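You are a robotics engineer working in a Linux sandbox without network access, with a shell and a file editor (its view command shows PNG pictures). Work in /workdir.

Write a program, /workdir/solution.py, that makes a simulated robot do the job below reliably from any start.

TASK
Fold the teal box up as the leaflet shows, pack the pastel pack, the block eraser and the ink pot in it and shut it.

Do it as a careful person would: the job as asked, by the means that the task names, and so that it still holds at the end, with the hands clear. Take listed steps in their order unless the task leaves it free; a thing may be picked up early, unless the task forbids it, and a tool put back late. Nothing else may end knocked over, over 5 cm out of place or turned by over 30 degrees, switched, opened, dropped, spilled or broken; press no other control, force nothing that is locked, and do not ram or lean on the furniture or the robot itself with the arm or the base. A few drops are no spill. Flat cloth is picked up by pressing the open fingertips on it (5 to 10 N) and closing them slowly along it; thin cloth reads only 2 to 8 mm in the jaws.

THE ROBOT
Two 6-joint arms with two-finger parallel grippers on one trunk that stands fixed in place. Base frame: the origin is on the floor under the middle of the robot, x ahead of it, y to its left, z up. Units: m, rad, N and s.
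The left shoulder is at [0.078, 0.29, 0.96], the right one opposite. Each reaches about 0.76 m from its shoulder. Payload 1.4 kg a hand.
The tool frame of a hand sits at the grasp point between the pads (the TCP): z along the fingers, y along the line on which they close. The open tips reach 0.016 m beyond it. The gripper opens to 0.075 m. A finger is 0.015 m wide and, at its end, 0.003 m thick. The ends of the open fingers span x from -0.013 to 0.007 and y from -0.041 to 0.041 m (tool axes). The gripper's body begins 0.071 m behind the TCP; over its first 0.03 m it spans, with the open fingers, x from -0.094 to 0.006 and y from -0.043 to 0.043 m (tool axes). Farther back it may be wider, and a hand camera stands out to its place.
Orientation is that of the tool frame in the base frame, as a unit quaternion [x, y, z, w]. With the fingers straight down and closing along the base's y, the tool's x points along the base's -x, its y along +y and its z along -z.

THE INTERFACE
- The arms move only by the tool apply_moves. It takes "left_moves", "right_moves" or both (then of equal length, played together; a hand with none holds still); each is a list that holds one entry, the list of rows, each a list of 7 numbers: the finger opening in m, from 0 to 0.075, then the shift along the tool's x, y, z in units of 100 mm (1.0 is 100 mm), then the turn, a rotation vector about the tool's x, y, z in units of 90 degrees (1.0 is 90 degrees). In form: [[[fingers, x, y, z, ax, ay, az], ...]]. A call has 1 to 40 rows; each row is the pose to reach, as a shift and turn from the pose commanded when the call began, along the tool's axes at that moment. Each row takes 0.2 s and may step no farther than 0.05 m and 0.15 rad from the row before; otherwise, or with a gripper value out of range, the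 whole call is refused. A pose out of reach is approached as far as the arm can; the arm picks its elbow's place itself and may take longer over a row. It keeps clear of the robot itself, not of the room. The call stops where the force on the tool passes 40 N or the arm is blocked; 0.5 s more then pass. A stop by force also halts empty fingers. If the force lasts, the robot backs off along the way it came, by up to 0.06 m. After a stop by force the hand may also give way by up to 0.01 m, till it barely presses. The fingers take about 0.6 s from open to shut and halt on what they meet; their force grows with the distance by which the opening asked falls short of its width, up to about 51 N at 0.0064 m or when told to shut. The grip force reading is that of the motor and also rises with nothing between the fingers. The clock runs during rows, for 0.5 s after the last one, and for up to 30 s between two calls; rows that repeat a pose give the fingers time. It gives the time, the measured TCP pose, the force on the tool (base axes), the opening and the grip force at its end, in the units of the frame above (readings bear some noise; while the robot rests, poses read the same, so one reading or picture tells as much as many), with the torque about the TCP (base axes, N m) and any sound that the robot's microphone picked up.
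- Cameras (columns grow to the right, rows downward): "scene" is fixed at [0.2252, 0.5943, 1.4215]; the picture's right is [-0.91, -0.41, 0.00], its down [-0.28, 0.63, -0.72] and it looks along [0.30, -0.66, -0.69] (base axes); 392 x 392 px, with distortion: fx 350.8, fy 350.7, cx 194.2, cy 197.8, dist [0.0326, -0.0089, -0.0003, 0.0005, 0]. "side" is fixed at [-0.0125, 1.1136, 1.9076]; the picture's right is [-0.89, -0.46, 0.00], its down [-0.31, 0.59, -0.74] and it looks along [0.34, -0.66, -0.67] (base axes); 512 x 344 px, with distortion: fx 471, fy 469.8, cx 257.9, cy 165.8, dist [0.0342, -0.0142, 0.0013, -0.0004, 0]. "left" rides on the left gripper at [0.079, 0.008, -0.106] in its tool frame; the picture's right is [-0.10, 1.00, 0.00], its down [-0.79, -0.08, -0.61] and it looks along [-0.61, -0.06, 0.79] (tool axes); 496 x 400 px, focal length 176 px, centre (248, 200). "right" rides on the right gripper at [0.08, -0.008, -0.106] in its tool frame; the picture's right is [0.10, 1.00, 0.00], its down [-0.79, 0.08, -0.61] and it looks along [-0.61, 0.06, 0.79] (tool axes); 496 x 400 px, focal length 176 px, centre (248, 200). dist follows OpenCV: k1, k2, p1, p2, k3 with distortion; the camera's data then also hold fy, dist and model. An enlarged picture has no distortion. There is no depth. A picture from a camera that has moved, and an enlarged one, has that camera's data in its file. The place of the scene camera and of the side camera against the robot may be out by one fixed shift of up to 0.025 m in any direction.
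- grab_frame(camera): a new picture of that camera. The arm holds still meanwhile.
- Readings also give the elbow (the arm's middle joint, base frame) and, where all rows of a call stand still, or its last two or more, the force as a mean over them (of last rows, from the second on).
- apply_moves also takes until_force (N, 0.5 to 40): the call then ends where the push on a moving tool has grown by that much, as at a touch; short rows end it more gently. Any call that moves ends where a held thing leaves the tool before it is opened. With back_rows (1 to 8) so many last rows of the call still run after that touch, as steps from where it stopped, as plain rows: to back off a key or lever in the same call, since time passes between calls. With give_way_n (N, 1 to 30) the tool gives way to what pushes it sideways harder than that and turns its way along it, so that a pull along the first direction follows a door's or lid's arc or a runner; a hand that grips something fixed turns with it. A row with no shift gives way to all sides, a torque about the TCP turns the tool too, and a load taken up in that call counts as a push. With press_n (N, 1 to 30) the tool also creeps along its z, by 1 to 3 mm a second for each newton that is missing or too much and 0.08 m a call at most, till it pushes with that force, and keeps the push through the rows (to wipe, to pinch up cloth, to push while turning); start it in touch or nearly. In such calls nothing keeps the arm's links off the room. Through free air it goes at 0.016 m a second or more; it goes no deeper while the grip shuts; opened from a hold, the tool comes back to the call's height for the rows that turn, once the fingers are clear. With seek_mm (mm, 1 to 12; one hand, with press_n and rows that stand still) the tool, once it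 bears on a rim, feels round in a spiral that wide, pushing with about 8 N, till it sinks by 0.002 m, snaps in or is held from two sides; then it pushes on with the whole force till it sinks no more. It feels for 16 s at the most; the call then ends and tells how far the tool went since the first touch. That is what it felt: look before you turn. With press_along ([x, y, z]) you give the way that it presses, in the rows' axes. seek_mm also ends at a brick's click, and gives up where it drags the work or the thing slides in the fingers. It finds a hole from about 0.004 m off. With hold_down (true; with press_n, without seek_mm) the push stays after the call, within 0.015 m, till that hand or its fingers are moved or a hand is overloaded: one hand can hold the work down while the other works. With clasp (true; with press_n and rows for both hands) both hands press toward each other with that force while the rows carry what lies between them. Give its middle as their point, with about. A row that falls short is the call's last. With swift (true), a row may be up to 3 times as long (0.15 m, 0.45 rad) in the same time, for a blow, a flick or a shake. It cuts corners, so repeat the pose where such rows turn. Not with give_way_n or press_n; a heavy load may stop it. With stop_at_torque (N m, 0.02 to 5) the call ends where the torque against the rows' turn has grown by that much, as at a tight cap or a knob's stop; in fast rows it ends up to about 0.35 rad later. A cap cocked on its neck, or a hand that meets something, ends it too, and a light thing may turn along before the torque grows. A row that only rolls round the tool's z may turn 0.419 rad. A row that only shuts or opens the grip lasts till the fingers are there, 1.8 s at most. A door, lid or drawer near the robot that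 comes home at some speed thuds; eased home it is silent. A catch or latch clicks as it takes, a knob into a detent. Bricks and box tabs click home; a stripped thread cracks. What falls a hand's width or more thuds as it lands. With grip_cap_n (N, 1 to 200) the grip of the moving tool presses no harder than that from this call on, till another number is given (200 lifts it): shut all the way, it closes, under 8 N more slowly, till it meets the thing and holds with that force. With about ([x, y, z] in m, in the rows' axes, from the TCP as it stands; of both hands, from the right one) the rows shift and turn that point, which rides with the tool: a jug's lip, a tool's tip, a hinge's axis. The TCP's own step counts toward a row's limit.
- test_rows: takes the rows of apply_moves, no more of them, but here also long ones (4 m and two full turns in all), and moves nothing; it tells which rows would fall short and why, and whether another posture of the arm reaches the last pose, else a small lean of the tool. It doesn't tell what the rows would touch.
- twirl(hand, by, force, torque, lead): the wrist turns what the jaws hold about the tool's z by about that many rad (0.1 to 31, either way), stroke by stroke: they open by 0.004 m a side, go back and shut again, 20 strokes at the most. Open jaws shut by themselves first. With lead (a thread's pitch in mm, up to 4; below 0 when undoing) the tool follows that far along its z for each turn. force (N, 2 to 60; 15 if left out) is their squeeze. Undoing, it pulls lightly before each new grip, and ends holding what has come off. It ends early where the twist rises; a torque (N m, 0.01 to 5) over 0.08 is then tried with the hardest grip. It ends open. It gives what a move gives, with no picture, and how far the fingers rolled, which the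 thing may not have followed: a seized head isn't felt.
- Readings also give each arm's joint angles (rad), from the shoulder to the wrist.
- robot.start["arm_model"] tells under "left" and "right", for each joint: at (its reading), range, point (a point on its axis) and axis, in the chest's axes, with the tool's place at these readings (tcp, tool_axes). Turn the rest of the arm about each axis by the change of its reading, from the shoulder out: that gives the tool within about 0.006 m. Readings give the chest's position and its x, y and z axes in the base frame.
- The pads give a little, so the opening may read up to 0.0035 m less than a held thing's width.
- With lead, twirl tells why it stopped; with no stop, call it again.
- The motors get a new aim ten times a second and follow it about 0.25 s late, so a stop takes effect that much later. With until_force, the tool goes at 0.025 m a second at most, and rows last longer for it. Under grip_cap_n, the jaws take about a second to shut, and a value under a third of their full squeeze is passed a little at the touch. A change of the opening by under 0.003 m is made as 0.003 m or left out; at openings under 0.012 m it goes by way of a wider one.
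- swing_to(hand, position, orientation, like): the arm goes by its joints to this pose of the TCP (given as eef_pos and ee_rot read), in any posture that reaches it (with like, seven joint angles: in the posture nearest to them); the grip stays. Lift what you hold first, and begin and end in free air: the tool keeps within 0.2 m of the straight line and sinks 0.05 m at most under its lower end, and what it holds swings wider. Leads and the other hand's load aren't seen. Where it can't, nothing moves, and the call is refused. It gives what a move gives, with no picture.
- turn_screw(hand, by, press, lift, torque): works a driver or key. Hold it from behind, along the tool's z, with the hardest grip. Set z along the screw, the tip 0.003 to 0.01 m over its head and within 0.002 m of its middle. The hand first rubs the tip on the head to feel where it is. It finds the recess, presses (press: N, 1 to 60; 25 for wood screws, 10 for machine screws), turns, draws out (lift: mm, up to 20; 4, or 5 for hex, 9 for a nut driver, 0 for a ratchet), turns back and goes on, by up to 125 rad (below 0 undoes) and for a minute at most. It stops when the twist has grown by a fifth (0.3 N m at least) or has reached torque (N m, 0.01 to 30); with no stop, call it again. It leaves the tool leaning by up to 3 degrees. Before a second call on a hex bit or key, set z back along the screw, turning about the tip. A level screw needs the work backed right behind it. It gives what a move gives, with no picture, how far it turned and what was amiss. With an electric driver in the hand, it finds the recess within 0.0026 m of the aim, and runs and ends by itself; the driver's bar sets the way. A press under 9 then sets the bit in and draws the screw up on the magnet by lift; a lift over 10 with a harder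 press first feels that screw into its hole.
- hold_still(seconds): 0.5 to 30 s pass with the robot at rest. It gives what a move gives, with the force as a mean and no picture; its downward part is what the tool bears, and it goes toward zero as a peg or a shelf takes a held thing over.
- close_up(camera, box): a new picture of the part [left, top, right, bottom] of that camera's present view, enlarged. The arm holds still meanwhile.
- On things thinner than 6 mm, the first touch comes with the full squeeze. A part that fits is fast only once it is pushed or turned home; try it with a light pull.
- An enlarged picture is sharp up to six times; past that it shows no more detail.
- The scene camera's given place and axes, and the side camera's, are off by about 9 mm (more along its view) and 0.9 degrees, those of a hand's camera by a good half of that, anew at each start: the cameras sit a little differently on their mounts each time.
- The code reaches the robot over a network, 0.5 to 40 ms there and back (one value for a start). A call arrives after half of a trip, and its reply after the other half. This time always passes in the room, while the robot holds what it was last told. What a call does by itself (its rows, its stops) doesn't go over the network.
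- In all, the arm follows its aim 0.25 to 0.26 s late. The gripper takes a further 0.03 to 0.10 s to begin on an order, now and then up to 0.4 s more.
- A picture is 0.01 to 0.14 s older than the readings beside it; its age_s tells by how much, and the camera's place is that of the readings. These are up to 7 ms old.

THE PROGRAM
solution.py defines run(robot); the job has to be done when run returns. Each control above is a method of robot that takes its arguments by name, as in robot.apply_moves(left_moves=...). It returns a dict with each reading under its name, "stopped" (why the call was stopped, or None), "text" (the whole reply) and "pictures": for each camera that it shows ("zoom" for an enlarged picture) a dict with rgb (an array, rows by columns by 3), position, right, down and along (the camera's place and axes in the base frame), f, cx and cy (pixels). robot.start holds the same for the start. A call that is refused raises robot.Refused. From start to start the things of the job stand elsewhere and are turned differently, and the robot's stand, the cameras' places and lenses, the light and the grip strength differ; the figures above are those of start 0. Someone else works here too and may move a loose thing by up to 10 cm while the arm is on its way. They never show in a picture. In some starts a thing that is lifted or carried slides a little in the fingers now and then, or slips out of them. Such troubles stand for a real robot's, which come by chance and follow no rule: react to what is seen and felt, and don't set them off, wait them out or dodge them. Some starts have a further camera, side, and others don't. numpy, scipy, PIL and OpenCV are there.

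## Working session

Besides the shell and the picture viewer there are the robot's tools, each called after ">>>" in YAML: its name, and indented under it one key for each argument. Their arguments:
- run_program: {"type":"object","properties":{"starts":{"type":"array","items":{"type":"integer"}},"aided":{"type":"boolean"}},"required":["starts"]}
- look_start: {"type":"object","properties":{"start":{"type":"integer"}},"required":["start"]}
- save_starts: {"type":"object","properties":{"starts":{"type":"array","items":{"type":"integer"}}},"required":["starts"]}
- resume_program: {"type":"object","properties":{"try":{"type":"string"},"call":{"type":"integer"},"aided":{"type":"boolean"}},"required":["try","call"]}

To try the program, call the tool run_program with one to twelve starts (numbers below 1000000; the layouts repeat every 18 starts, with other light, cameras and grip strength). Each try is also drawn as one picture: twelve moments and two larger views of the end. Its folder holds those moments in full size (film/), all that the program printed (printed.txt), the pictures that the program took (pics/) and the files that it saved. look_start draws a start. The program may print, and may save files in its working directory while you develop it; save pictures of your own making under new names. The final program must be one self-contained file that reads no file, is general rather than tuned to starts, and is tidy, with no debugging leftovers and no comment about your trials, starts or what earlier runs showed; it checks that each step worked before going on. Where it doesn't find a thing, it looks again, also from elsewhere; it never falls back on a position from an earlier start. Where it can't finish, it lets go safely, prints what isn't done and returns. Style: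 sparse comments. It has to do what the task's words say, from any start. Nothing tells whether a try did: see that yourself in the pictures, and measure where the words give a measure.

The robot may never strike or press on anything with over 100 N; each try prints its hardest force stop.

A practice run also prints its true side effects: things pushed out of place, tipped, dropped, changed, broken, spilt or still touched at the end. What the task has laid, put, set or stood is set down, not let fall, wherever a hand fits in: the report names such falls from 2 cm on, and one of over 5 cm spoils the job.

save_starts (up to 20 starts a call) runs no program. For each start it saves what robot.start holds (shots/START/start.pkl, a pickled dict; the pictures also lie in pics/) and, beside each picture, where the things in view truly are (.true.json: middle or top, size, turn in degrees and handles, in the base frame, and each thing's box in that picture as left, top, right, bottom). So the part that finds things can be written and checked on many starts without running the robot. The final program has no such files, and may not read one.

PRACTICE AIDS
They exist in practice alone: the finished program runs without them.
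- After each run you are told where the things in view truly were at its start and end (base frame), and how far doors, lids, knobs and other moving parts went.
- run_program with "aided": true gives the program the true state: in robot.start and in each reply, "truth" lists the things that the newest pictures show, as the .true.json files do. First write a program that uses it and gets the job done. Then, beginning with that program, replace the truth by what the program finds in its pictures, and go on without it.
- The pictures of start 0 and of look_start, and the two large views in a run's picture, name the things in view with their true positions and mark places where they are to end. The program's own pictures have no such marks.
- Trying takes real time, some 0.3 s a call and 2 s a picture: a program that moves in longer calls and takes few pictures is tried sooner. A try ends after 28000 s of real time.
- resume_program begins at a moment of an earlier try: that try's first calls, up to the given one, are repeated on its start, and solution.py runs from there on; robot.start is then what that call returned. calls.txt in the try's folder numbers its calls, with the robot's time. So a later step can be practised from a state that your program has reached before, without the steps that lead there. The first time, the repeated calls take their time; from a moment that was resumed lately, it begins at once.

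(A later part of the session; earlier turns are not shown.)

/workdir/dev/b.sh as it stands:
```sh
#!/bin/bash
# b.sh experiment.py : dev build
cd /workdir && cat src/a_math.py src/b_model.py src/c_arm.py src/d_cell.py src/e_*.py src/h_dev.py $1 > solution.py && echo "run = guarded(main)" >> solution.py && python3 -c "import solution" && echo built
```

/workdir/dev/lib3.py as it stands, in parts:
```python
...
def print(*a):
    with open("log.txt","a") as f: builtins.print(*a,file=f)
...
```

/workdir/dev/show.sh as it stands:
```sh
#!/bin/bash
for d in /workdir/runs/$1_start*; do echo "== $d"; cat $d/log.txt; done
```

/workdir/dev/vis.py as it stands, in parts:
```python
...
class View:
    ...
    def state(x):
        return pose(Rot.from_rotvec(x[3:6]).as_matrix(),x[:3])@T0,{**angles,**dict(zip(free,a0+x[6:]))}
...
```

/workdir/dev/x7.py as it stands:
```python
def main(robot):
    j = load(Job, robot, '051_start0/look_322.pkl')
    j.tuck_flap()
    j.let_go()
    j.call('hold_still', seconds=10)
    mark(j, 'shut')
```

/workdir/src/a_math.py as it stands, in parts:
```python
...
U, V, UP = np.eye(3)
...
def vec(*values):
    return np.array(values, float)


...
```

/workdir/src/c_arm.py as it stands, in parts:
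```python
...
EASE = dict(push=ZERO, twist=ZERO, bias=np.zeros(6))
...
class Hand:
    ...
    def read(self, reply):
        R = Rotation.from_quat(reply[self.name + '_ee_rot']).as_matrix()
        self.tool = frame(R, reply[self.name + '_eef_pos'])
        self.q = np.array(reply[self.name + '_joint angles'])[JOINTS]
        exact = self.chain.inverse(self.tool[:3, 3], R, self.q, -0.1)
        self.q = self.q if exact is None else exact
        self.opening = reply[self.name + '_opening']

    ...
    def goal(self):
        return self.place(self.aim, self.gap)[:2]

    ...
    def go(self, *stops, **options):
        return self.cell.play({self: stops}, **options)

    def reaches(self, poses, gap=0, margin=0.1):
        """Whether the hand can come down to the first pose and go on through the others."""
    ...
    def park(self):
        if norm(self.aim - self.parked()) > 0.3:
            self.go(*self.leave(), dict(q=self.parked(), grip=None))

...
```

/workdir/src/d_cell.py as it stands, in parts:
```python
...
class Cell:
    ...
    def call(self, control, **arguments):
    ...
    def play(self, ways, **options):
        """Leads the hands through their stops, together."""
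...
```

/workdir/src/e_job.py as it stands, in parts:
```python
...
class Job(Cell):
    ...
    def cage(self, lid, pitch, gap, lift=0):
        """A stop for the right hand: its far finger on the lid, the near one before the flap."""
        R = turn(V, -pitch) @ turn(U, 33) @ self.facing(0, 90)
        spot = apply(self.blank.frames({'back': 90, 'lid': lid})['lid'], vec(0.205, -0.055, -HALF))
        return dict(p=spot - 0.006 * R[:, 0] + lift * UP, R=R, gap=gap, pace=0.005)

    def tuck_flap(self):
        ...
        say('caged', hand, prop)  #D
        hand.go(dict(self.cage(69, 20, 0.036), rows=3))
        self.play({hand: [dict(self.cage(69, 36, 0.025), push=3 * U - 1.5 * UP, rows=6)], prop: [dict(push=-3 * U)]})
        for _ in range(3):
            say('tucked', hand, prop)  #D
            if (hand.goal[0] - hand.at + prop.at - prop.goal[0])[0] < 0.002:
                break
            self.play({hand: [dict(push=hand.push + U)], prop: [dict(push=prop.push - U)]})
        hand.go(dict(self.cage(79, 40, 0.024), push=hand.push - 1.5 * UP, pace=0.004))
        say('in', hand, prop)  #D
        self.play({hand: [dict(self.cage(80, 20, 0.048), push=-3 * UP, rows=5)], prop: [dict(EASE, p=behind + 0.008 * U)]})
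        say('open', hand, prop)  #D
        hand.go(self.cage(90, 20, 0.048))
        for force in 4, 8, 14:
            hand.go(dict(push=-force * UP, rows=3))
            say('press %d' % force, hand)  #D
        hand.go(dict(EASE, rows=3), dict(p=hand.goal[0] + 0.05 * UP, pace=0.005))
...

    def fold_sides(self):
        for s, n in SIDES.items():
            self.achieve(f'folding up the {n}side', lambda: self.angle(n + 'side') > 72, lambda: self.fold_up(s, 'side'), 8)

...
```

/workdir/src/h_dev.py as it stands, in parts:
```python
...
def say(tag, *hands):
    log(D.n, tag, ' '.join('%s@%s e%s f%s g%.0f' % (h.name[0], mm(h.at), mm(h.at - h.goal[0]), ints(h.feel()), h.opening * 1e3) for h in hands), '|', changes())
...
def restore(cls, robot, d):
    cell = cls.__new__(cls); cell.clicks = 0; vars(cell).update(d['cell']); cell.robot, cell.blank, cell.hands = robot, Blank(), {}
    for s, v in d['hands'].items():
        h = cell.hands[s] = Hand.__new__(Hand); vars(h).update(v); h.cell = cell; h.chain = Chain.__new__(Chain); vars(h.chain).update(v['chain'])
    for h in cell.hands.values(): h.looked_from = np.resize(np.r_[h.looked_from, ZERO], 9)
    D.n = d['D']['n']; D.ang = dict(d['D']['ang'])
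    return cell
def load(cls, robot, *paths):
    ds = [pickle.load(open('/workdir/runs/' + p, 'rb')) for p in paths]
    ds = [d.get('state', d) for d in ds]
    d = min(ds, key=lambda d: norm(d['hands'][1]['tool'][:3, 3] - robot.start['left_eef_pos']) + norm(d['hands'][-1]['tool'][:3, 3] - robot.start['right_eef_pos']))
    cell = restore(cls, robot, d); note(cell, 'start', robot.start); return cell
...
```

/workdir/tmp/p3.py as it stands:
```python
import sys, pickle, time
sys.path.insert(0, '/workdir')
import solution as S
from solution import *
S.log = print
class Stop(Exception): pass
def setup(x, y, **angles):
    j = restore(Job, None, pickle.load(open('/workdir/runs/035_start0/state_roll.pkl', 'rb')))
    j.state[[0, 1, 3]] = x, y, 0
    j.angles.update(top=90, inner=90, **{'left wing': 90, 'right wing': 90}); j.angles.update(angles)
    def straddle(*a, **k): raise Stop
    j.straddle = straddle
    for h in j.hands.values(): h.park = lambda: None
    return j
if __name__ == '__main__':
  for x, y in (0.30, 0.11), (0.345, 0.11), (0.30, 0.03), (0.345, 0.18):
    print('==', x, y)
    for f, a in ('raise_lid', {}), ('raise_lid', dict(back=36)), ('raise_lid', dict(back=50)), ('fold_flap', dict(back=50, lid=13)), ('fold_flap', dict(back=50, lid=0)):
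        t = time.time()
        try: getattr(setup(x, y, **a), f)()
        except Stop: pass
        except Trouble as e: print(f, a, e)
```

```bash
cd /workdir && cat src/d_cell.py src/h_dev.py; ls runs | tail -20; cat runs/052_start0/log.txt; ls runs/052_start0 runs/052_start0/film
```

```text
# ---------------------------------------------------------------- the work cell

LASTING = np.radians(vec(1.5, 2.5, 2.5, 3, 3, 3))
LOCAL = np.radians(vec(0.3, 0.5, 0.6, 1, 0.8, 0.8))


class Cell:
    """Both arms and the box, with a running estimate of the box's place and of the arms' reading errors."""

    def __init__(self, robot):
        self.robot, self.blank = robot, Blank()
        self.angles, self.leeway, self.unsure, self.clicks = {}, {}, {}, 0
        # State: box x, y, z, yaw; then each arm's lasting and local joint errors.
        self.state = np.r_[0.4, 0.1, 0.74, 0, np.zeros(24)]
        self.doubt = np.diag(np.r_[0.05, 0.05, 0.005, 0.1, LASTING, LOCAL, LASTING, LOCAL] ** 2)
        self.hands = {s: Hand(self, name.strip(), robot.start) for s, name in SIDES.items()}

    def call(self, control, **arguments):
        reply = getattr(self.robot, control)(**arguments)
        for hand in self.hands.values():
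            if hand.name + '_eef_pos' in reply:
                hand.read(reply)
        self.clicks += ''.join(re.findall('heard:.*', reply['text'])).count('click')
        note(self, control, reply)  #D
        return reply

    def box(self, state=None):
        state = self.state if state is None else state
        return frame(turn(UP, np.degrees(state[3])), state[:3])

    def errors(self, hand):
        first = 4 if hand.side > 0 else 16
        return np.arange(first, first + 6), np.arange(first + 6, first + 12)

    def offset(self, hand):
        return self.state[np.array(self.errors(hand))].sum(0)

    def unsettle(self, distance, degrees):
        """The box may have moved by about this much."""
        self.doubt[[0, 1, 3], [0, 1, 3]] += vec(distance, distance, np.radians(degrees)) ** 2

    def anchor(self, hand, q):
        """Swings a hand to these joint angles, which also makes the commanded pose known."""
        p, R, _ = hand.chain.forward(q)
        self.call('swing_to', hand=hand.name, position=p.tolist(),
                  orientation=Rotation.from_matrix(R).as_quat().tolist(), like=np.insert(q, 2, 0).tolist())
        hand.resume()
        hand.sent, hand.told, hand.adrift = frame(R, p), q, False

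    def height(self):
        return max(self.blank.cloud(self.angles)[:, 2].max(), 0.06)

    def play(self, ways, **options):
        """Leads the hands through their stops, together."""
        before = {hand: dict(vars(hand)) for hand in ways}
        commands = {hand: [] for hand in ways}
        try:
            for stops in itertools.zip_longest(*ways.values(), fillvalue={}):
                count = max(hand.rows_for(stop) for hand, stop in zip(ways, stops))
                for hand, stop in zip(ways, stops):
                    commands[hand] += hand.expand(stop, count)
        except Trouble:
            for hand in ways:
                vars(hand).update(before[hand])
            raise
        while any(commands.values()):
            splits = np.max([hand.strides(commands[hand]) for hand in ways], 0)
            for hand, c in commands.items():
                commands[hand] = [np.r_[(a + (b - a) * (i + 1) / n)[:6], b[6]]
                                  for a, b, n in zip([np.r_[hand.told, 0]] + c, c, splits) for i in range(n)]
            moves = {hand.name + '_moves': hand.rows(commands[hand][:40]) for hand in ways}
            reply, done = self.call('apply_moves', **moves, **options), 40
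            slip = re.search(r'stopped in row (\d+).*held thing left', reply['text'])
            if slip:
                done = int(slip[1]) - 1
                for hand in ways:
                    hand.sent, hand.told = hand.tool, hand.q
            elif reply['stopped'] or 'out of reach' in reply['text']:
                for hand in self.hands.values():
                    hand.resume()
                    hand.adrift = True
                raise Trouble('a move was cut short')
            commands = {hand: c[done:] for hand, c in commands.items()}
        return reply

    def picture(self, camera):
        return View(self.call('grab_frame', camera=camera)['pictures'][camera])

    def camera(self, hand, x=None):
        """From the box's frame to the hand camera's; x holds a box place and joint errors."""
        x = np.r_[self.state[:4], self.offset(hand)] if x is None else x
        p, R, _ = hand.chain.forward(hand.q + x[4:10])
        return np.linalg.inv(frame(R, p) @ hand.mount) @ self.box(x)

    def calibrate(self, hand, view):
        """Shifts the camera's mount so that the open fingertips lie where they show."""
        tips = np.array([[0.006, s * 0.0396, TIP] for s in SIDES])

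        def shown(shift):
            return view.pixel(apply(np.linalg.inv(hand.mount), tips - shift)).ravel()

        seen, shift = [view.fingertip(guess) for guess in shown(ZERO).reshape(2, 2)], ZERO
        if any(tip is None for tip in seen):
            return False
        for _ in range(3):
            J = np.array([shown(shift + d) - shown(shift) for d in np.eye(3) * 1e-4]).T / 1e-4
            shift = shift + np.linalg.lstsq(J, np.ravel(seen) - shown(shift), rcond=None)[0]
        if norm(shift) > 0.02:
            return False
        hand.mount = frame(np.eye(3), shift) @ hand.mount
        return True

    def match(self, hand, view, x, doubt, angles, free, reaches, hidden=()):
        """Fits box place, joint errors (x) and the free hinges (name: doubt) to the edges in a view."""
        start = np.r_[self.state[:4], self.offset(hand), [angles.get(k, 0) for k in free]]
        x, skip = np.r_[x, start[10:]], self.blank.branch(hidden)
        prior = np.diag(np.r_[np.zeros(10), [d ** -2.0 for d in free.values()]])
        prior[:10, :10] = np.linalg.inv(doubt)
        probes = np.diag(np.r_[np.full(10, 1e-5), np.full(len(free), 1e-2)])

        def model(x):
            return self.camera(hand, x), {**angles, **dict(zip(free, x[10:]))}

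        def misses(x):
            T, folds = model(x)
            P = np.einsum('nij,nj->ni', (T @ self.blank.stack(folds))[owner, :3], local)
            return ((view.pixel(P) - goal) * way).sum(1)

        for reach in reaches:
            owner, local, P, across = self.blank.outline(*model(x), view.focal)
            at, way, off, usable, found = view.edges(P, across, reach)
            usable, found = usable & ~skip[owner], found & ~skip[owner]
            owner, local, way = owner[found], np.c_[local[found], np.ones(found.sum())], way[found]
            goal, blur = at[found] + off[found, None] * way, max(0.7, reach / 4)
            for _ in range(3):
                miss = misses(x)
                J = np.array([(misses(x + d) - miss) / d.sum() for d in probes]).T
                weight = 0.3 / (blur * (1 + (miss / blur) ** 2)) ** 2
                information = J.T @ (J * weight[:, None]) + prior
                x = x - np.linalg.solve(information, J.T @ (weight * miss) + prior @ (x - start))
        hits = int((abs(misses(x)) < 1.5).sum())
        return dict(x=x[:10], angles=model(x)[1], doubt=np.linalg.inv(information), free=list(free), hits=hits,
                    share=hits / max(usable.sum(), 1))

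    def agreement(self, hand, view, x, angles):
        _, _, P, across = self.blank.outline(self.camera(hand, x), angles, view.focal)
        _, _, off, usable, found = view.edges(P, across, 3)
        return (found * np.exp(-(off / 2) ** 2) - 0.35 * usable).sum()

    def fit(self, hand, view, wide=False):
        """The best reading of a view, with the unsure hinges anywhere between their bounds."""
        lasting, local = self.errors(hand)
        posture = np.r_[hand.q * [1, 1, 1, 1, 1, 0.5], hand.push / 15]
        kept = np.exp(-0.02 - norm(posture - hand.looked_from) / 0.8)
        self.state[local] *= kept
        self.doubt[local] *= kept
        self.doubt[:, local] *= kept
        self.doubt[local, local] += (1 - kept ** 2) * LOCAL ** 2
        hand.looked_from = posture
        pick = np.eye(28)[np.r_[0:4, lasting]] + np.r_[np.zeros((4, 28)), np.eye(28)[local]]
        doubt, ranges = pick @ self.doubt @ pick.T, self.unsure
        angles = {**self.angles, **{k: np.clip(self.angles.get(k, 0), *r) for k, r in ranges.items()}}
        folded = {k: d for k, d in self.leeway.items() if k not in ranges}
        best = self.match(hand, view, pick @ self.state, doubt, angles, folded, (12, 8, 5, 3), ranges)
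        step, yaws = (0.025, (0, 0.12, -0.12, 0.25, -0.25)) if wide else (0.01, (0,))
        for yaw, way in itertools.product(yaws, (ZERO, U, -U, V, -V)):
            if best['share'] > 0.85 and best['hits'] > 100:
                break
            x = pick @ self.state + np.r_[step * way, yaw, np.zeros(6)]
            other = self.match(hand, view, x, doubt, angles, folded, (24, 14, 8, 5, 3), ranges)
            best = max(best, other, key=lambda f: f['hits'])
        for name, (low, high) in list(ranges.items()) * min(len(ranges), 2):
            best['angles'][name] = max(np.linspace(low, high, int((high - low) / 3) + 2), key=lambda a: (
                self.agreement(hand, view, best['x'], {**best['angles'], name: a})))
        if ranges:
            best = self.match(hand, view, best['x'], doubt, best['angles'],
                              {**folded, **dict.fromkeys(ranges, 8)}, (5, 3, 3))
        return dict(best, pick=pick, before=doubt)

    def accept(self, fit):
        pick, before = fit['pick'], fit['before']
        gain = self.doubt @ pick.T @ np.linalg.inv(before)
        self.state = self.state + gain @ (fit['x'] - pick @ self.state)
        self.doubt = self.doubt - gain @ (before - fit['doubt'][:10, :10]) @ gain.T
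        self.doubt = (self.doubt + self.doubt.T) / 2
        self.angles, self.unsure = fit['angles'], {}
        self.leeway.update(zip(fit['free'], np.hypot(np.diag(fit['doubt'])[10:] ** 0.5, 1.5).clip(2, 8)))

    def expect(self, name, angle, low, high):
        """A hinge is about to move; the next look reads it anew."""
        self.angles[name], self.unsure[name] = angle, (low, high)

    def look(self, hand):
        view = self.picture(hand.name)
        seen(self, hand, view)  #D
        fit = self.fit(hand, view)
        if fit['share'] < 0.7:
            doubt = self.doubt.copy()
            self.unsettle(0.03, 10)
            moved = self.fit(hand, view, wide=True)
            fit, self.doubt = (moved, self.doubt) if moved['hits'] > 1.15 * fit['hits'] else (fit, doubt)
        report(self, hand, view, fit)  #D
        if fit['hits'] < 40 or fit['share'] < 0.52:
            raise Trouble('the box is not seen where it should be')
        self.accept(fit)
        return view

    def search(self, hand, view):
        """Seeks the box all over the table."""
        T = self.camera(hand) @ np.linalg.inv(self.box())
        votes = np.pad(np.where(view.teal > 0.3, 1, -1) * ~view.blocked, 1)
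        places = np.array(list(itertools.product(np.arange(0.2, 0.65, 0.015), np.arange(-0.2, 0.4, 0.015), [self.state[2]])))
        points, guesses = self.blank.surface(self.angles), []
        for yaw in range(-180, 180, 6):
            at = view.pixel(apply(T, places)[:, None] + points @ (T[:3, :3] @ turn(UP, yaw)).T)
            col, row = np.clip(at + 1.5, 0, np.array(votes.shape[::-1]) - 1).astype(int).T
            score = votes[row, col].sum(0)
            guesses.append((score.max(), *places[score.argmax(), :2], yaw))
        best, fits, before = max(guesses), [], self.state[:4].copy()
        self.unsettle(0.05, 8)
        for _, x, y, yaw in best, max(g for g in guesses if abs(wrap(g[3] - best[3])) > 120):
            self.state[[0, 1, 3]] = x, y, np.radians(yaw)
            fits.append((self.fit(hand, view), self.state[:4].copy()))
        fit, place = max(fits, key=lambda f: f[0]['hits'])
        good = fit['hits'] > 90 and fit['share'] > 0.65
        self.state[:4] = place if good else before
        if good:
            self.accept(fit)
        report(self, hand, view, fit)  #D
        return good
import pickle, time
np.set_printoptions(precision=3, suppress=True, linewidth=200)
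class D: n = 0; ang = {}; said = {}; things = {}; box = None; t = 0; keep = True; verbose = False; trial = lambda part: {'side': (10, 11), 'wing': (15, 12), 'flap': (0, 18)}[part]
def log(*a):
    with open('log.txt', 'a') as f: print(*a, file=f)
NAMES = {'front wall': 'front', 'wall top': 'top', 'inner wall': 'inner', 'back wall': 'back', 'lid flap': 'flap', 'left lid wing': 'left wing', 'right lid wing': 'right wing'}
def short(k): return ''.join(w[0] for w in k.split()).upper() if ' ' in k else k
def ints(x): return ','.join('%d' % round(v) for v in x)
def mm(x): return ints(np.array(x) * 1e3)
KNOWN = ('t:', 'left_', 'right_', 'chest', 'left joints', 'right joints', 'truth', 'stops so')
def note(cell, control, r):
    D.n += control != 'start'; D.t = r.get('t', D.t)
    for t in r.get('truth', []):
        n = t['name']; D.things[n] = t
        if n == 'teal box': D.box = t
        elif 'now' in t: D.ang[NAMES.get(n[9:], n[9:])] = t['now']
    if control in ('apply_moves', 'hold_still', 'swing_to'):
        for l in r['text'].split('\n'):
            if l.strip() and not l.startswith(KNOWN): log('   >>', D.n, l[:220])
def changes():
    out = []
    if D.box:
        b = (*D.box['centre'][:2], wrap(D.box['yaw'] + 90), D.box['tilt'])
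        o = D.said.get('box')
        if o is None or (abs(np.subtract(b, o)) > [0.0015, 0.0015, 0.5, 0.5]).any(): out.append('box %.3f %.3f %.0f t%.0f' % b); D.said['box'] = b
    for k, a in D.ang.items():
        if abs(a - D.said.get(k, 0)) > 1: out.append('%s %.0f' % (short(k), a)); D.said[k] = a
    return ' '.join(out)
def say(tag, *hands):
    log(D.n, tag, ' '.join('%s@%s e%s f%s g%.0f' % (h.name[0], mm(h.at), mm(h.at - h.goal[0]), ints(h.feel()), h.opening * 1e3) for h in hands), '|', changes())
def seen(cell, hand, view):
    if D.keep: pickle.dump(dict(state=snapshot(cell), hand=hand.side, rgb=view.rgb, f=view.focal, c=view.centre, truth=dict(D.ang)), open('look_%03d.pkl' % D.n, 'wb'))
def overlay(cell, hand, view, fit, k=2):
    im = cv2.resize(view.rgb[..., ::-1].copy(), None, fx=k, fy=k, interpolation=cv2.INTER_CUBIC)
    _, _, P, W = cell.blank.outline(cell.camera(hand, fit['x']), fit['angles'], view.focal); u, n, off, usable, found = view.edges(P, W, 3)
    for p, a, b, o in zip(u, usable, found, off):
        if abs(p).max() < 2000: cv2.circle(im, tuple(np.round(((p + 0.5) * k - 0.5) * 16).astype(int).tolist()), 20, (0, 255, 255) if b and abs(o) < 1.5 else (0, 0, 255) if a else (255, 0, 255), -1, cv2.LINE_AA, 4)
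    return im
def report(cell, hand, view, fit, *more):
    cv2.imwrite('fit_%03d.jpg' % D.n, overlay(cell, hand, view, fit))
    bad = ['%s %.0f(%.0f)' % (short(k), a, D.ang.get(k, np.nan)) for k, a in fit['angles'].items() if not abs(a - D.ang.get(k, -99)) < 2.5]
    log(D.n, 'look', hand.name[0], fit['hits'], '%.2f' % fit['share'], *bad, *more, '|', changes())
def snapshot(cell):
    return dict(cell={k: v for k, v in vars(cell).items() if k not in ('robot', 'hands', 'blank')}, hands={s: {k: v for k, v in vars(h).items() if k != 'cell'} | {'chain': vars(h.chain)} for s, h in cell.hands.items()}, D=dict(n=D.n, ang=D.ang))
def mark(cell, tag):
    pickle.dump(snapshot(cell), open('state_%s.pkl' % tag, 'wb')); log('MARK', tag, D.n, 't%.0f' % D.t, {short(k): round(v) for k, v in D.ang.items() if abs(v) > 1})
def restore(cls, robot, d):
    cell = cls.__new__(cls); cell.clicks = 0; vars(cell).update(d['cell']); cell.robot, cell.blank, cell.hands = robot, Blank(), {}
    for s, v in d['hands'].items():
        h = cell.hands[s] = Hand.__new__(Hand); vars(h).update(v); h.cell = cell; h.chain = Chain.__new__(Chain); vars(h.chain).update(v['chain'])
    for h in cell.hands.values(): h.looked_from = np.resize(np.r_[h.looked_from, ZERO], 9)
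    D.n = d['D']['n']; D.ang = dict(d['D']['ang'])
    return cell
def load(cls, robot, *paths):
    ds = [pickle.load(open('/workdir/runs/' + p, 'rb')) for p in paths]
    ds = [d.get('state', d) for d in ds]
    d = min(ds, key=lambda d: norm(d['hands'][1]['tool'][:3, 3] - robot.start['left_eef_pos']) + norm(d['hands'][-1]['tool'][:3, 3] - robot.start['right_eef_pos']))
    cell = restore(cls, robot, d); note(cell, 'start', robot.start); return cell
def guarded(main):
    def run(robot):
        try: main(robot)
        except Trouble as e: log('TROUBLE', e, D.n, changes())
        except Exception:
            import traceback; log(traceback.format_exc()[-900:])
    return run
033_start0
034_start0
035_start0
036_start0
037_start0
038_start0
039_start0
040_start0
041_start0
042_start0
043_start0
044_start0
045_start0
046_start0
047_start0
048_start0
049_start0
050_start0
051_start0
052_start0
325 over r@-29,-51,95 e-1,-1,-1 f1,0,-1 g50 | box 0.348 0.123 8 t0 top 80 front 89 inner 99 LFE 90 RFE 90 LS 89 RS 89 back 91 LBE 90 RBE 90 lid 70 LW 91 RW 103 flap 79
331 caged r@-28,-51,82 e0,-1,-2 f-1,-1,0 g50 l@71,-40,27 e-1,0,-1 f0,0,1 g0 | box 0.346 0.123 8 t0
333 tucked r@-32,-51,80 e-4,-1,-3 f4,0,-1 g25 l@67,-39,28 e-5,1,0 f-2,0,1 g0 | box 0.343 0.122 7 t0 back 87 lid 75 flap 115
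334 in r@-36,-52,62 e-2,-2,-5 f2,-1,-1 g24 l@67,-39,28 e-5,1,0 f-2,0,1 g0 | box 0.343 0.122 8 t0 lid 84
335 open r@-28,-50,69 e5,0,3 f-1,0,-3 g48 l@74,-39,28 e-5,1,0 f1,0,0 g0 | box 0.335 0.121 7 t0 back 86 lid 80 flap 91
337 press 4 r@-29,-45,61 e6,5,11 f2,2,-8 g48 | box 0.333 0.120 6 t0 lid 84 flap 100
338 press 8 r@-30,-46,60 e5,4,10 f1,2,-11 g48 | 
339 press 14 r@-32,-47,57 e3,3,7 f1,2,-17 g48 | top 82 inner 97
340 off r@-32,-47,103 e2,3,4 f0,0,0 g48 | box 0.326 0.117 3 t0 back 80 LBE 89 RBE 89 lid 64 flap 83
MARK shut 345 t694 {'top': 82, 'front': 89, 'inner': 97, 'LFE': 90, 'RFE': 90, 'LS': 89, 'RS': 89, 'back': 52, 'LBE': 87, 'RBE': 88, 'lid': 49, 'LW': 91, 'RW': 103, 'flap': 83}
runs/052_start0:
calls.txt
film
film.png
log.txt
pics
printed.txt
solution.py
state_shut.pkl

runs/052_start0/film:
00_617s.png
01_617s.png
02_649s.png
03_649s.png
04_649s.png
05_649s.png
06_694s.png
07_694s.png
08_694s.png
09_694s.png
10_694s.png
11_694s.png
```

```bash
cd /workdir && cat tmp/p11.py
```

```text
from p3 import *
def ld(f):
    d = pickle.load(open('/workdir/runs/' + f, 'rb')); return restore(Job, None, d.get('state', d))
for x in 0.34, 0.36:
 for rl, rv in (38, -0.045), (38, -0.06), (30, -0.06):
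  j = ld('042_start0/state_flap.pkl'); l, r = j.hands[1], j.hands[-1]
  j.state[[0,1,3]] = x, 0.11, 0
  def cage(lid, pitch):
    R = turn(V, -pitch) @ turn(U, rl) @ j.facing(0, 90)
    return apply(j.blank.frames({'back': 90, 'lid': lid})['lid'], vec(0.205, rv, -HALF)) - 0.006 * R[:, 0], R
  r.finger = -1; l.finger = 0
  ok = [r.reaches([cage(a, p)], g) for a, p, g in ((69, 20, 0.048), (69, 37, 0.025), (78, 46, 0.025), (90, 15, 0.045))]
  r.aim = r.solve(*cage(69, 20), 0.048)
  def ap(p, R):
    q = l.solve(p, R, margin=0.1)
    return None if q is None else round(l.apart(q) * 1e3)
  p, R = j.lid_pose(90, 69)
  print(x, rl, rv, ok, 'on lid', [(pitch, ap(p, turn(V, -pitch) @ turn(U, -38) @ j.facing())) for pitch in (25, 10, 0, -10)],
    'behind', [(v, lean, ap(vec(0.073, v, 0.03), turn(V, -0) @ turn(U, -lean) @ j.facing())) for v in (-0.05, -0.03) for lean in (20, 38)])
```

View /workdir/runs/052_start0/film.png

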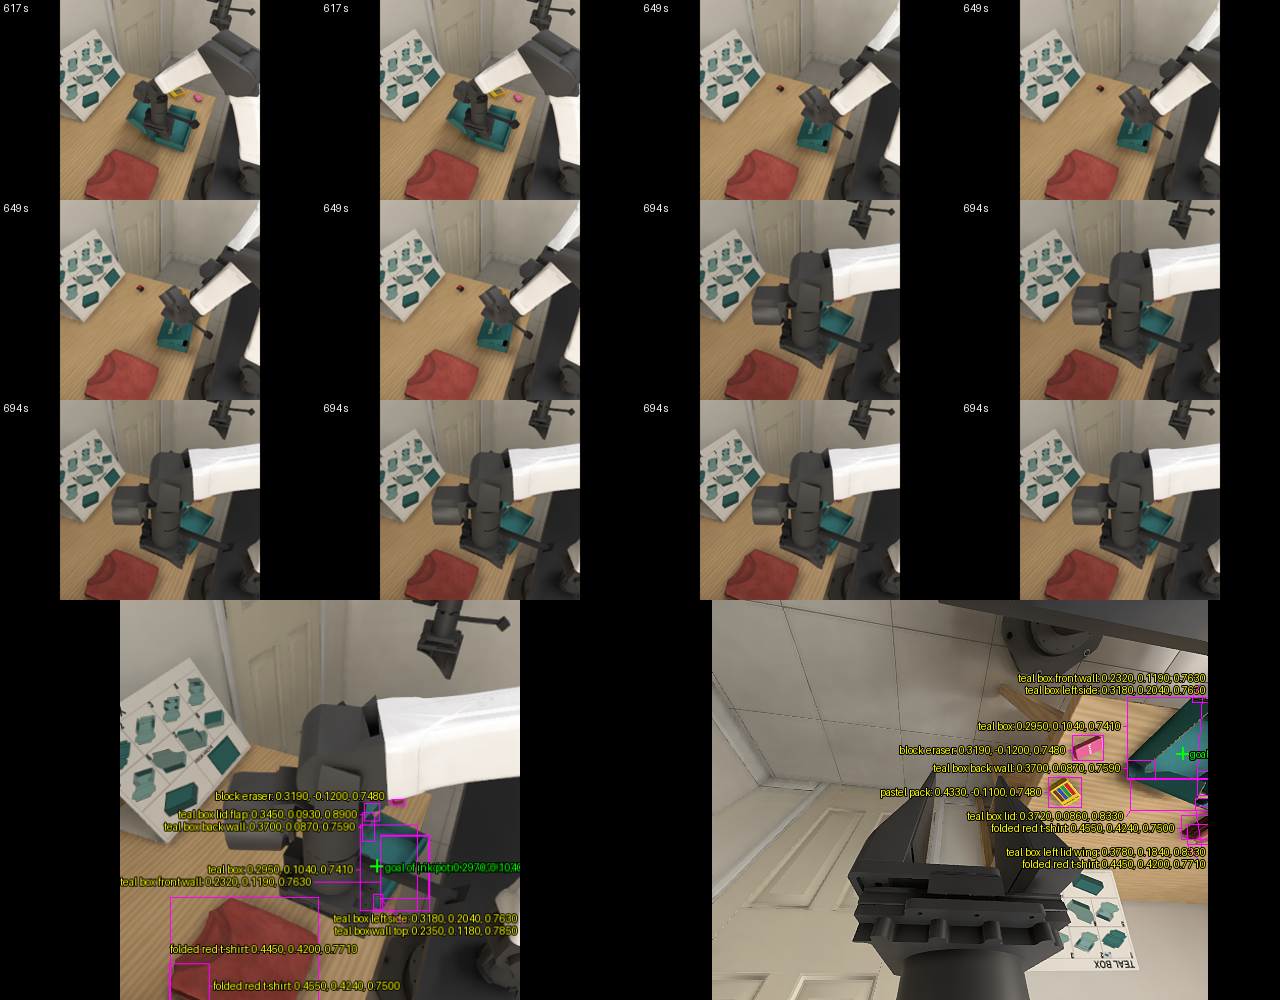

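```bash
cd /workdir && python3 - <<'E'
import re
s = open('src/e_job.py').read()
a = s.index("        hand.go(dict(self.cage(79, 40, 0.024)")
b = s.index("    def fold_sides")
s = s[:a] + '''        hand.go(dict(self.cage(75, 36, 0.024), push=hand.push - 1.0 * UP, pace=0.004))
        say('in', hand, prop)  #D
        self.play({hand: [dict(self.cage(78, 12, 0.024), push=-3 * UP, rows=6)], prop: [EASE]})
        say('upright', hand, prop)  #D
        hand.go(dict(self.cage(78, 12, 0.052), rows=3))
        say('open', hand, prop)  #D
        hand.go(self.cage(90, 12, 0.052))
        for force in 4, 8, 14:
            hand.go(dict(push=-force * UP, rows=3))
            say('press %d' % force, hand, prop)  #D
        prop.go(dict(p=behind + 0.012 * U), dict(p=behind + vec(0.012, 0, 0.07)))
        prop.park()
        self.call('hold_still', seconds=20)
        say('held', hand)  #D
        hand.go(dict(EASE, rows=3))
        for _ in range(4):
            hand.go(dict(p=hand.goal[0] + 0.006 * UP, pace=0.003))
            say('off', hand)  #D
        hand.go(dict(p=hand.goal[0] + 0.08 * UP, pace=0.01))
        say('off', hand)  #D

''' + s[b:]
open('src/e_job.py', 'w').write(s)
E
cat tmp/p3.py; cat > tmp/p12.py <<'E'
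from p3 import *
def ld(f):
    d = pickle.load(open('/workdir/runs/' + f, 'rb')); return restore(Job, None, d.get('state', d))
j = ld('051_start0/look_322.pkl'); l, r = j.hands[1], j.hands[-1]
r.finger = -1
print(j.state[:4])
for p in (-10, 0, 6, 12, 20):
    c = j.cage(90, p, 0.052); print(p, r.reaches([(c['p'], c['R'])], 0.052))
E
cd tmp && python3 p12.py; cd ..; dev/b.sh dev/x7.py
```

```text
import sys, pickle, time
sys.path.insert(0, '/workdir')
import solution as S
from solution import *
S.log = print
class Stop(Exception): pass
def setup(x, y, **angles):
    j = restore(Job, None, pickle.load(open('/workdir/runs/035_start0/state_roll.pkl', 'rb')))
    j.state[[0, 1, 3]] = x, y, 0
    j.angles.update(top=90, inner=90, **{'left wing': 90, 'right wing': 90}); j.angles.update(angles)
    def straddle(*a, **k): raise Stop
    j.straddle = straddle
    for h in j.hands.values(): h.park = lambda: None
    return j
if __name__ == '__main__':
  for x, y in (0.30, 0.11), (0.345, 0.11), (0.30, 0.03), (0.345, 0.18):
    print('==', x, y)
    for f, a in ('raise_lid', {}), ('raise_lid', dict(back=36)), ('raise_lid', dict(back=50)), ('fold_flap', dict(back=50, lid=13)), ('fold_flap', dict(back=50, lid=0)):
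        t = time.time()
        try: getattr(setup(x, y, **a), f)()
        except Stop: pass
        except Trouble as e: print(f, a, e)
[0.366 0.112 0.737 0.011]
-10 True
0 True
6 True
12 True
20 True
built
```

>>> resume_program:
  try: "051_start0"
  call: 322
  aided: true

```text
start 0: the program ran to its end; ended at 717 s after 28 calls; force stops 0; side effects: none; picture: runs/053_start0/film.png
truly, at the start (base frame, m): teal box middle [0.411, 0.104, 0.741], turned -85.0 degrees; pastel pack middle [0.433, -0.11, 0.748], turned -36.0 degrees; teal box inside top [0.413, 0.104, 0.743], turned -85.0 degrees; block eraser middle [0.319, -0.12, 0.748], turned 38.0 degrees; ink pot middle [0.638, -0.056, 0.755], turned 167.0 degrees; teal box wall top middle [0.301, 0.094, 0.741], turned to -0.0 degrees (shut 90.0, open 0.0); teal box front wall middle [0.326, 0.096, 0.741], turned to -0.0 degrees (shut 90.0, open 0.0); teal box inner wall middle [0.276, 0.092, 0.741], turned to 0.0 degrees (shut 90.0, open 0.0); teal box left front ear middle [0.313, 0.219, 0.741], turned to -0.0 degrees (shut 90.0, open 0.0); teal box right front ear middle [0.334, -0.026, 0.741], turned to -0.0 degrees (shut 90.0, open 0.0); teal box left side middle [0.4, 0.227, 0.741], turned to 0.0 degrees (shut 90.0, open 0.0); teal box right side middle [0.422, -0.019, 0.741], turned to 0.0 degrees (shut 90.0, open 0.0); teal box back wall middle [0.496, 0.111, 0.741], turned to -0.0 degrees (shut 90.0, open 0.0); teal box left back ear middle [0.485, 0.234, 0.741], turned to 0.0 degrees (shut 90.0, open 0.0); teal box right back ear middle [0.506, -0.011, 0.741], turned to 0.0 degrees (shut 90.0, open 0.0); teal box lid middle [0.577, 0.118, 0.741], turned to -0.0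 degrees (shut 90.0, open 0.0)
truly, at the end (base frame, m): teal box middle [0.342, 0.119, 0.741], turned -83.0 degrees; pastel pack middle [0.433, -0.11, 0.748], turned -36.0 degrees; block eraser middle [0.319, -0.12, 0.748], turned 38.0 degrees; ink pot middle [0.638, -0.056, 0.755], turned 167.0 degrees; folded red t-shirt middle [0.445, 0.42, 0.771], turned -89.0 degrees; teal box left lid wing middle [0.333, 0.215, 0.773], turned to 90.7 degrees (shut 90.0, open 0.0); teal box left side middle [0.329, 0.219, 0.763], turned to 89.5 degrees (shut 90.0, open 0.0); folded red t-shirt middle [0.455, 0.424, 0.75], turned -91.0 degrees; teal box wall top middle [0.281, 0.111, 0.785], turned to 80.1 degrees (shut 90.0, open 0.0); teal box lid middle [0.349, 0.12, 0.788], turned to 89.6 degrees (shut 90.0, open 0.0); teal box lid flap middle [0.29, 0.112, 0.775], turned to 89.1 degrees (shut 90.0, open 0.0); teal box inner wall middle [0.285, 0.111, 0.765], turned to 98.8 degrees (shut 90.0, open 0.0); teal box front wall middle [0.278, 0.11, 0.763], turned to 89.4 degrees (shut 90.0, open 0.0); teal box back wall middle [0.407, 0.127, 0.763], turned to 86.8 degrees (shut 90.0, open 0.0); painting t-shirt middle [0.517, 0.674, 0.766], its own corners (two of the hem, then the upper outer ends) [[0.535, 0.666, 0.741], [0.501, 0.725, 0.741], [0.479, 0.761, 0.745], [0.583, 0.601, 0.741]], the middle of its top edge [0.517, 0.789, 0.741], 24% lying open; teal box right lid wing middle [0.357, 0.026, 0.773], turned to 103.2 degrees (shut 90.0, open 0.0)
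truly, parts that move: teal box wall top turns from 90 (shut) to 0 (open) degrees: -0 at the start, -0 to 80.1 on the way, 80.1 at the end; teal box front wall turns from 90 (shut) to 0 (open) degrees: -0 at the start, -0 to 89.4 on the way, 89.4 at the end; teal box inner wall turns from 90 (shut) to 0 (open) degrees: 0 at the start, 0 to 98.9 on the way, 98.8 at the end; teal box left front ear turns from 90 (shut) to 0 (open) degrees: -0 at the start, -0 to -0 on the way, -0 at the end; teal box right front ear turns from 90 (shut) to 0 (open) degrees: -0 at the start, -0 to 89.5 on the way, 89.5 at the end; teal box left side turns from 90 (shut) to 0 (open) degrees: 0 at the start, 0 to 89.5 on the way, 89.5 at the end; teal box right side turns from 90 (shut) to 0 (open) degrees: 0 at the start, 0 to 89.5 on the way, 89.5 at the end; teal box back wall turns from 90 (shut) to 0 (open) degrees: -0 at the start, -0 to 90.6 on the way, 86.8 at the end
```

```bash
cd /workdir && dev/show.sh 053
```

```text
== /workdir/runs/053_start0
324 over r@-30,-50,95 e-2,0,-1 f1,0,-1 g50 | box 0.348 0.123 8 t0 top 80 front 89 inner 99 LFE 90 RFE 90 LS 89 RS 89 back 91 LBE 90 RBE 90 lid 70 LW 91 RW 103 flap 79
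328 caged r@-28,-50,82 e0,0,-2 f-1,-1,1 g50 l@72,-39,27 e0,1,-1 f0,0,1 g0 | lid 69
330 tucked r@-33,-51,79 e-4,-1,-5 f3,-1,0 g24 l@70,-40,27 e-1,0,-1 f-3,1,1 g0 | box 0.346 0.122 8 t0 back 88 lid 76 flap 107
331 tucked r@-31,-52,80 e-2,-2,-3 f4,-1,0 g24 l@70,-40,27 e-2,0,-1 f-4,0,1 g0 | flap 112
332 in r@-31,-52,73 e0,-2,-1 f4,0,-2 g24 l@69,-40,27 e-2,0,-1 f-4,0,1 g0 | lid 78 flap 114
333 upright r@-35,-53,66 e-3,-3,-4 f0,-1,-2 g24 l@72,-41,27 e0,-1,-1 f0,0,0 g0 | box 0.345 0.120 8 t0 lid 81 flap 95
334 open r@-32,-55,66 e0,-5,-4 f-1,0,-1 g52 l@72,-41,27 e0,-1,-1 f-1,0,0 g0 | box 0.341 0.117 7 t0 flap 93
336 press 4 r@-37,-55,44 e-2,-5,-6 f-1,-1,-2 g52 l@72,-41,27 e0,-1,-1 f-1,1,0 g0 | back 91 lid 93 flap 88
337 press 8 r@-38,-56,42 e-3,-6,-7 f-1,-1,-5 g52 l@72,-41,27 e0,-1,-1 f0,0,0 g0 | 
338 press 14 r@-39,-58,40 e-5,-8,-9 f-1,-1,-11 g52 l@72,-41,27 e0,-1,-1 f0,1,0 g0 | 
341 held r@-39,-58,40 e-5,-8,-9 f-1,-1,-11 g52 | 
343 off r@-33,-52,56 e2,-2,1 f0,0,-1 g52 | box 0.342 0.119 7 t0 back 87 lid 90 flap 89
344 off r@-33,-51,61 e2,-1,0 f0,0,0 g52 | 
345 off r@-32,-51,66 e2,-1,-1 f-1,0,1 g52 | 
346 off r@-33,-51,73 e2,-1,0 f0,0,0 g52 | 
347 off r@-32,-50,155 e2,0,1 f0,0,0 g52 | 
MARK shut 350 t717 {'top': 80, 'front': 89, 'inner': 99, 'LFE': 90, 'RFE': 90, 'LS': 90, 'RS': 90, 'back': 87, 'LBE': 89, 'RBE': 89, 'lid': 90, 'LW': 91, 'RW': 103, 'flap': 89}
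```

View /workdir/runs/053_start0/film.png

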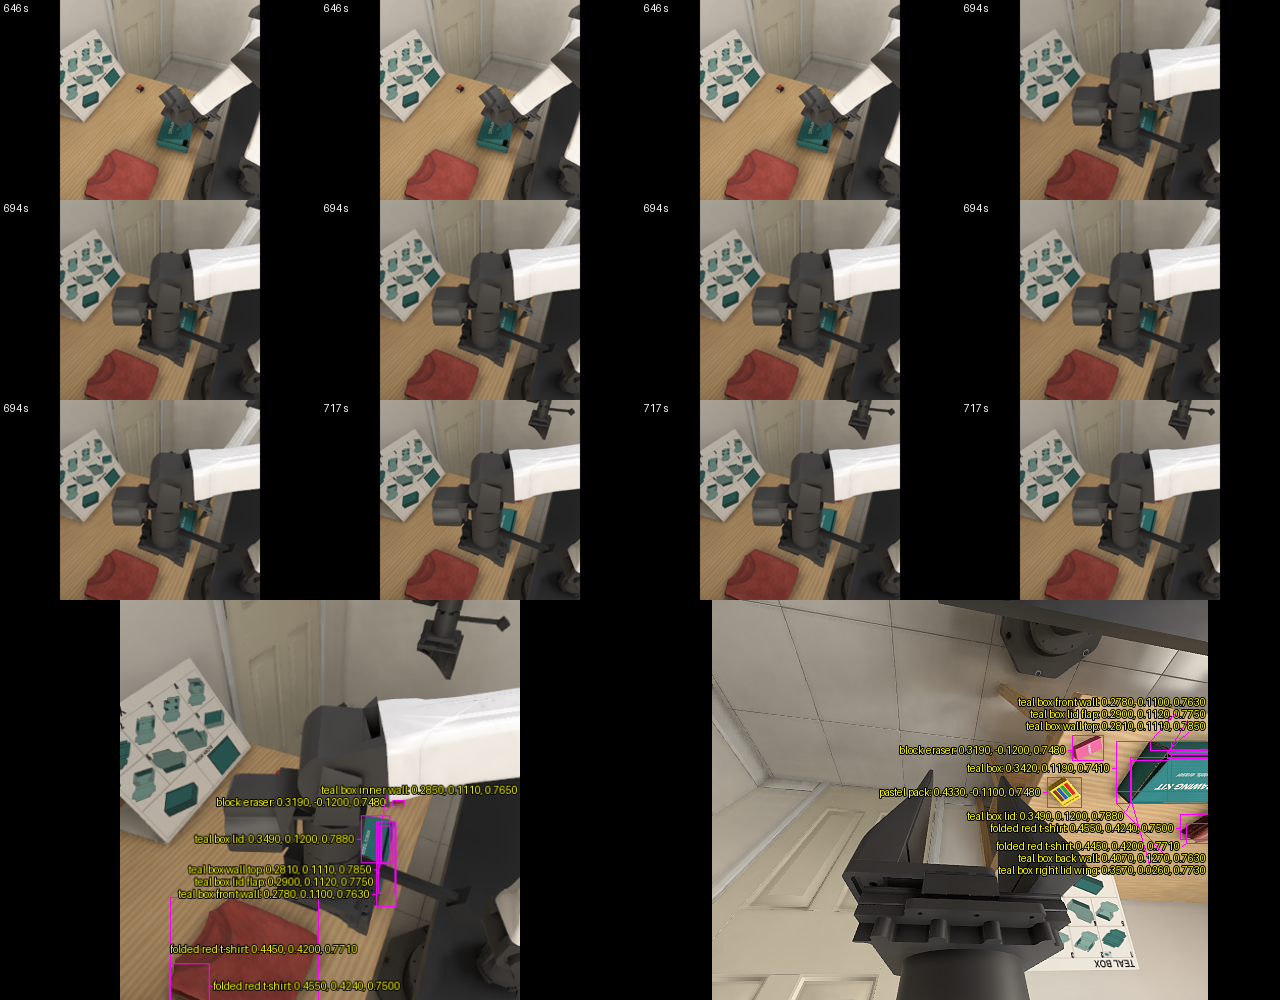

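```bash
cd /workdir && cat runs/053_start0/printed.txt | tail -5; tail -32 runs/053_start0/calls.txt | cut -c1-200
```

```text
319 645.5 s apply_moves
320 646.2 s apply_moves
321 646.2 s grab_frame
322 646.3 s grab_frame
323 649.5 s apply_moves
324 650.2 s apply_moves
325 651.3 s apply_moves
326 655.1 s apply_moves
327 655.8 s apply_moves
328 656.5 s apply_moves
329 657.6 s apply_moves
330 659.4 s apply_moves
331 660.2 s apply_moves
332 661.3 s apply_moves
333 663.2 s apply_moves
334 664.3 s apply_moves
335 665.8 s apply_moves
336 667.0 s apply_moves
337 668.1 s apply_moves
338 669.2 s apply_moves
339 670.5 s apply_moves
340 673.5 s apply_moves
341 694.0 s hold_still
342 695.3 s apply_moves
343 696.2 s apply_moves
344 697.1 s apply_moves
345 698.3 s apply_moves
346 699.4 s apply_moves
347 701.7 s apply_moves
348 703.5 s apply_moves
349 706.8 s apply_moves
350 717.3 s hold_still
```

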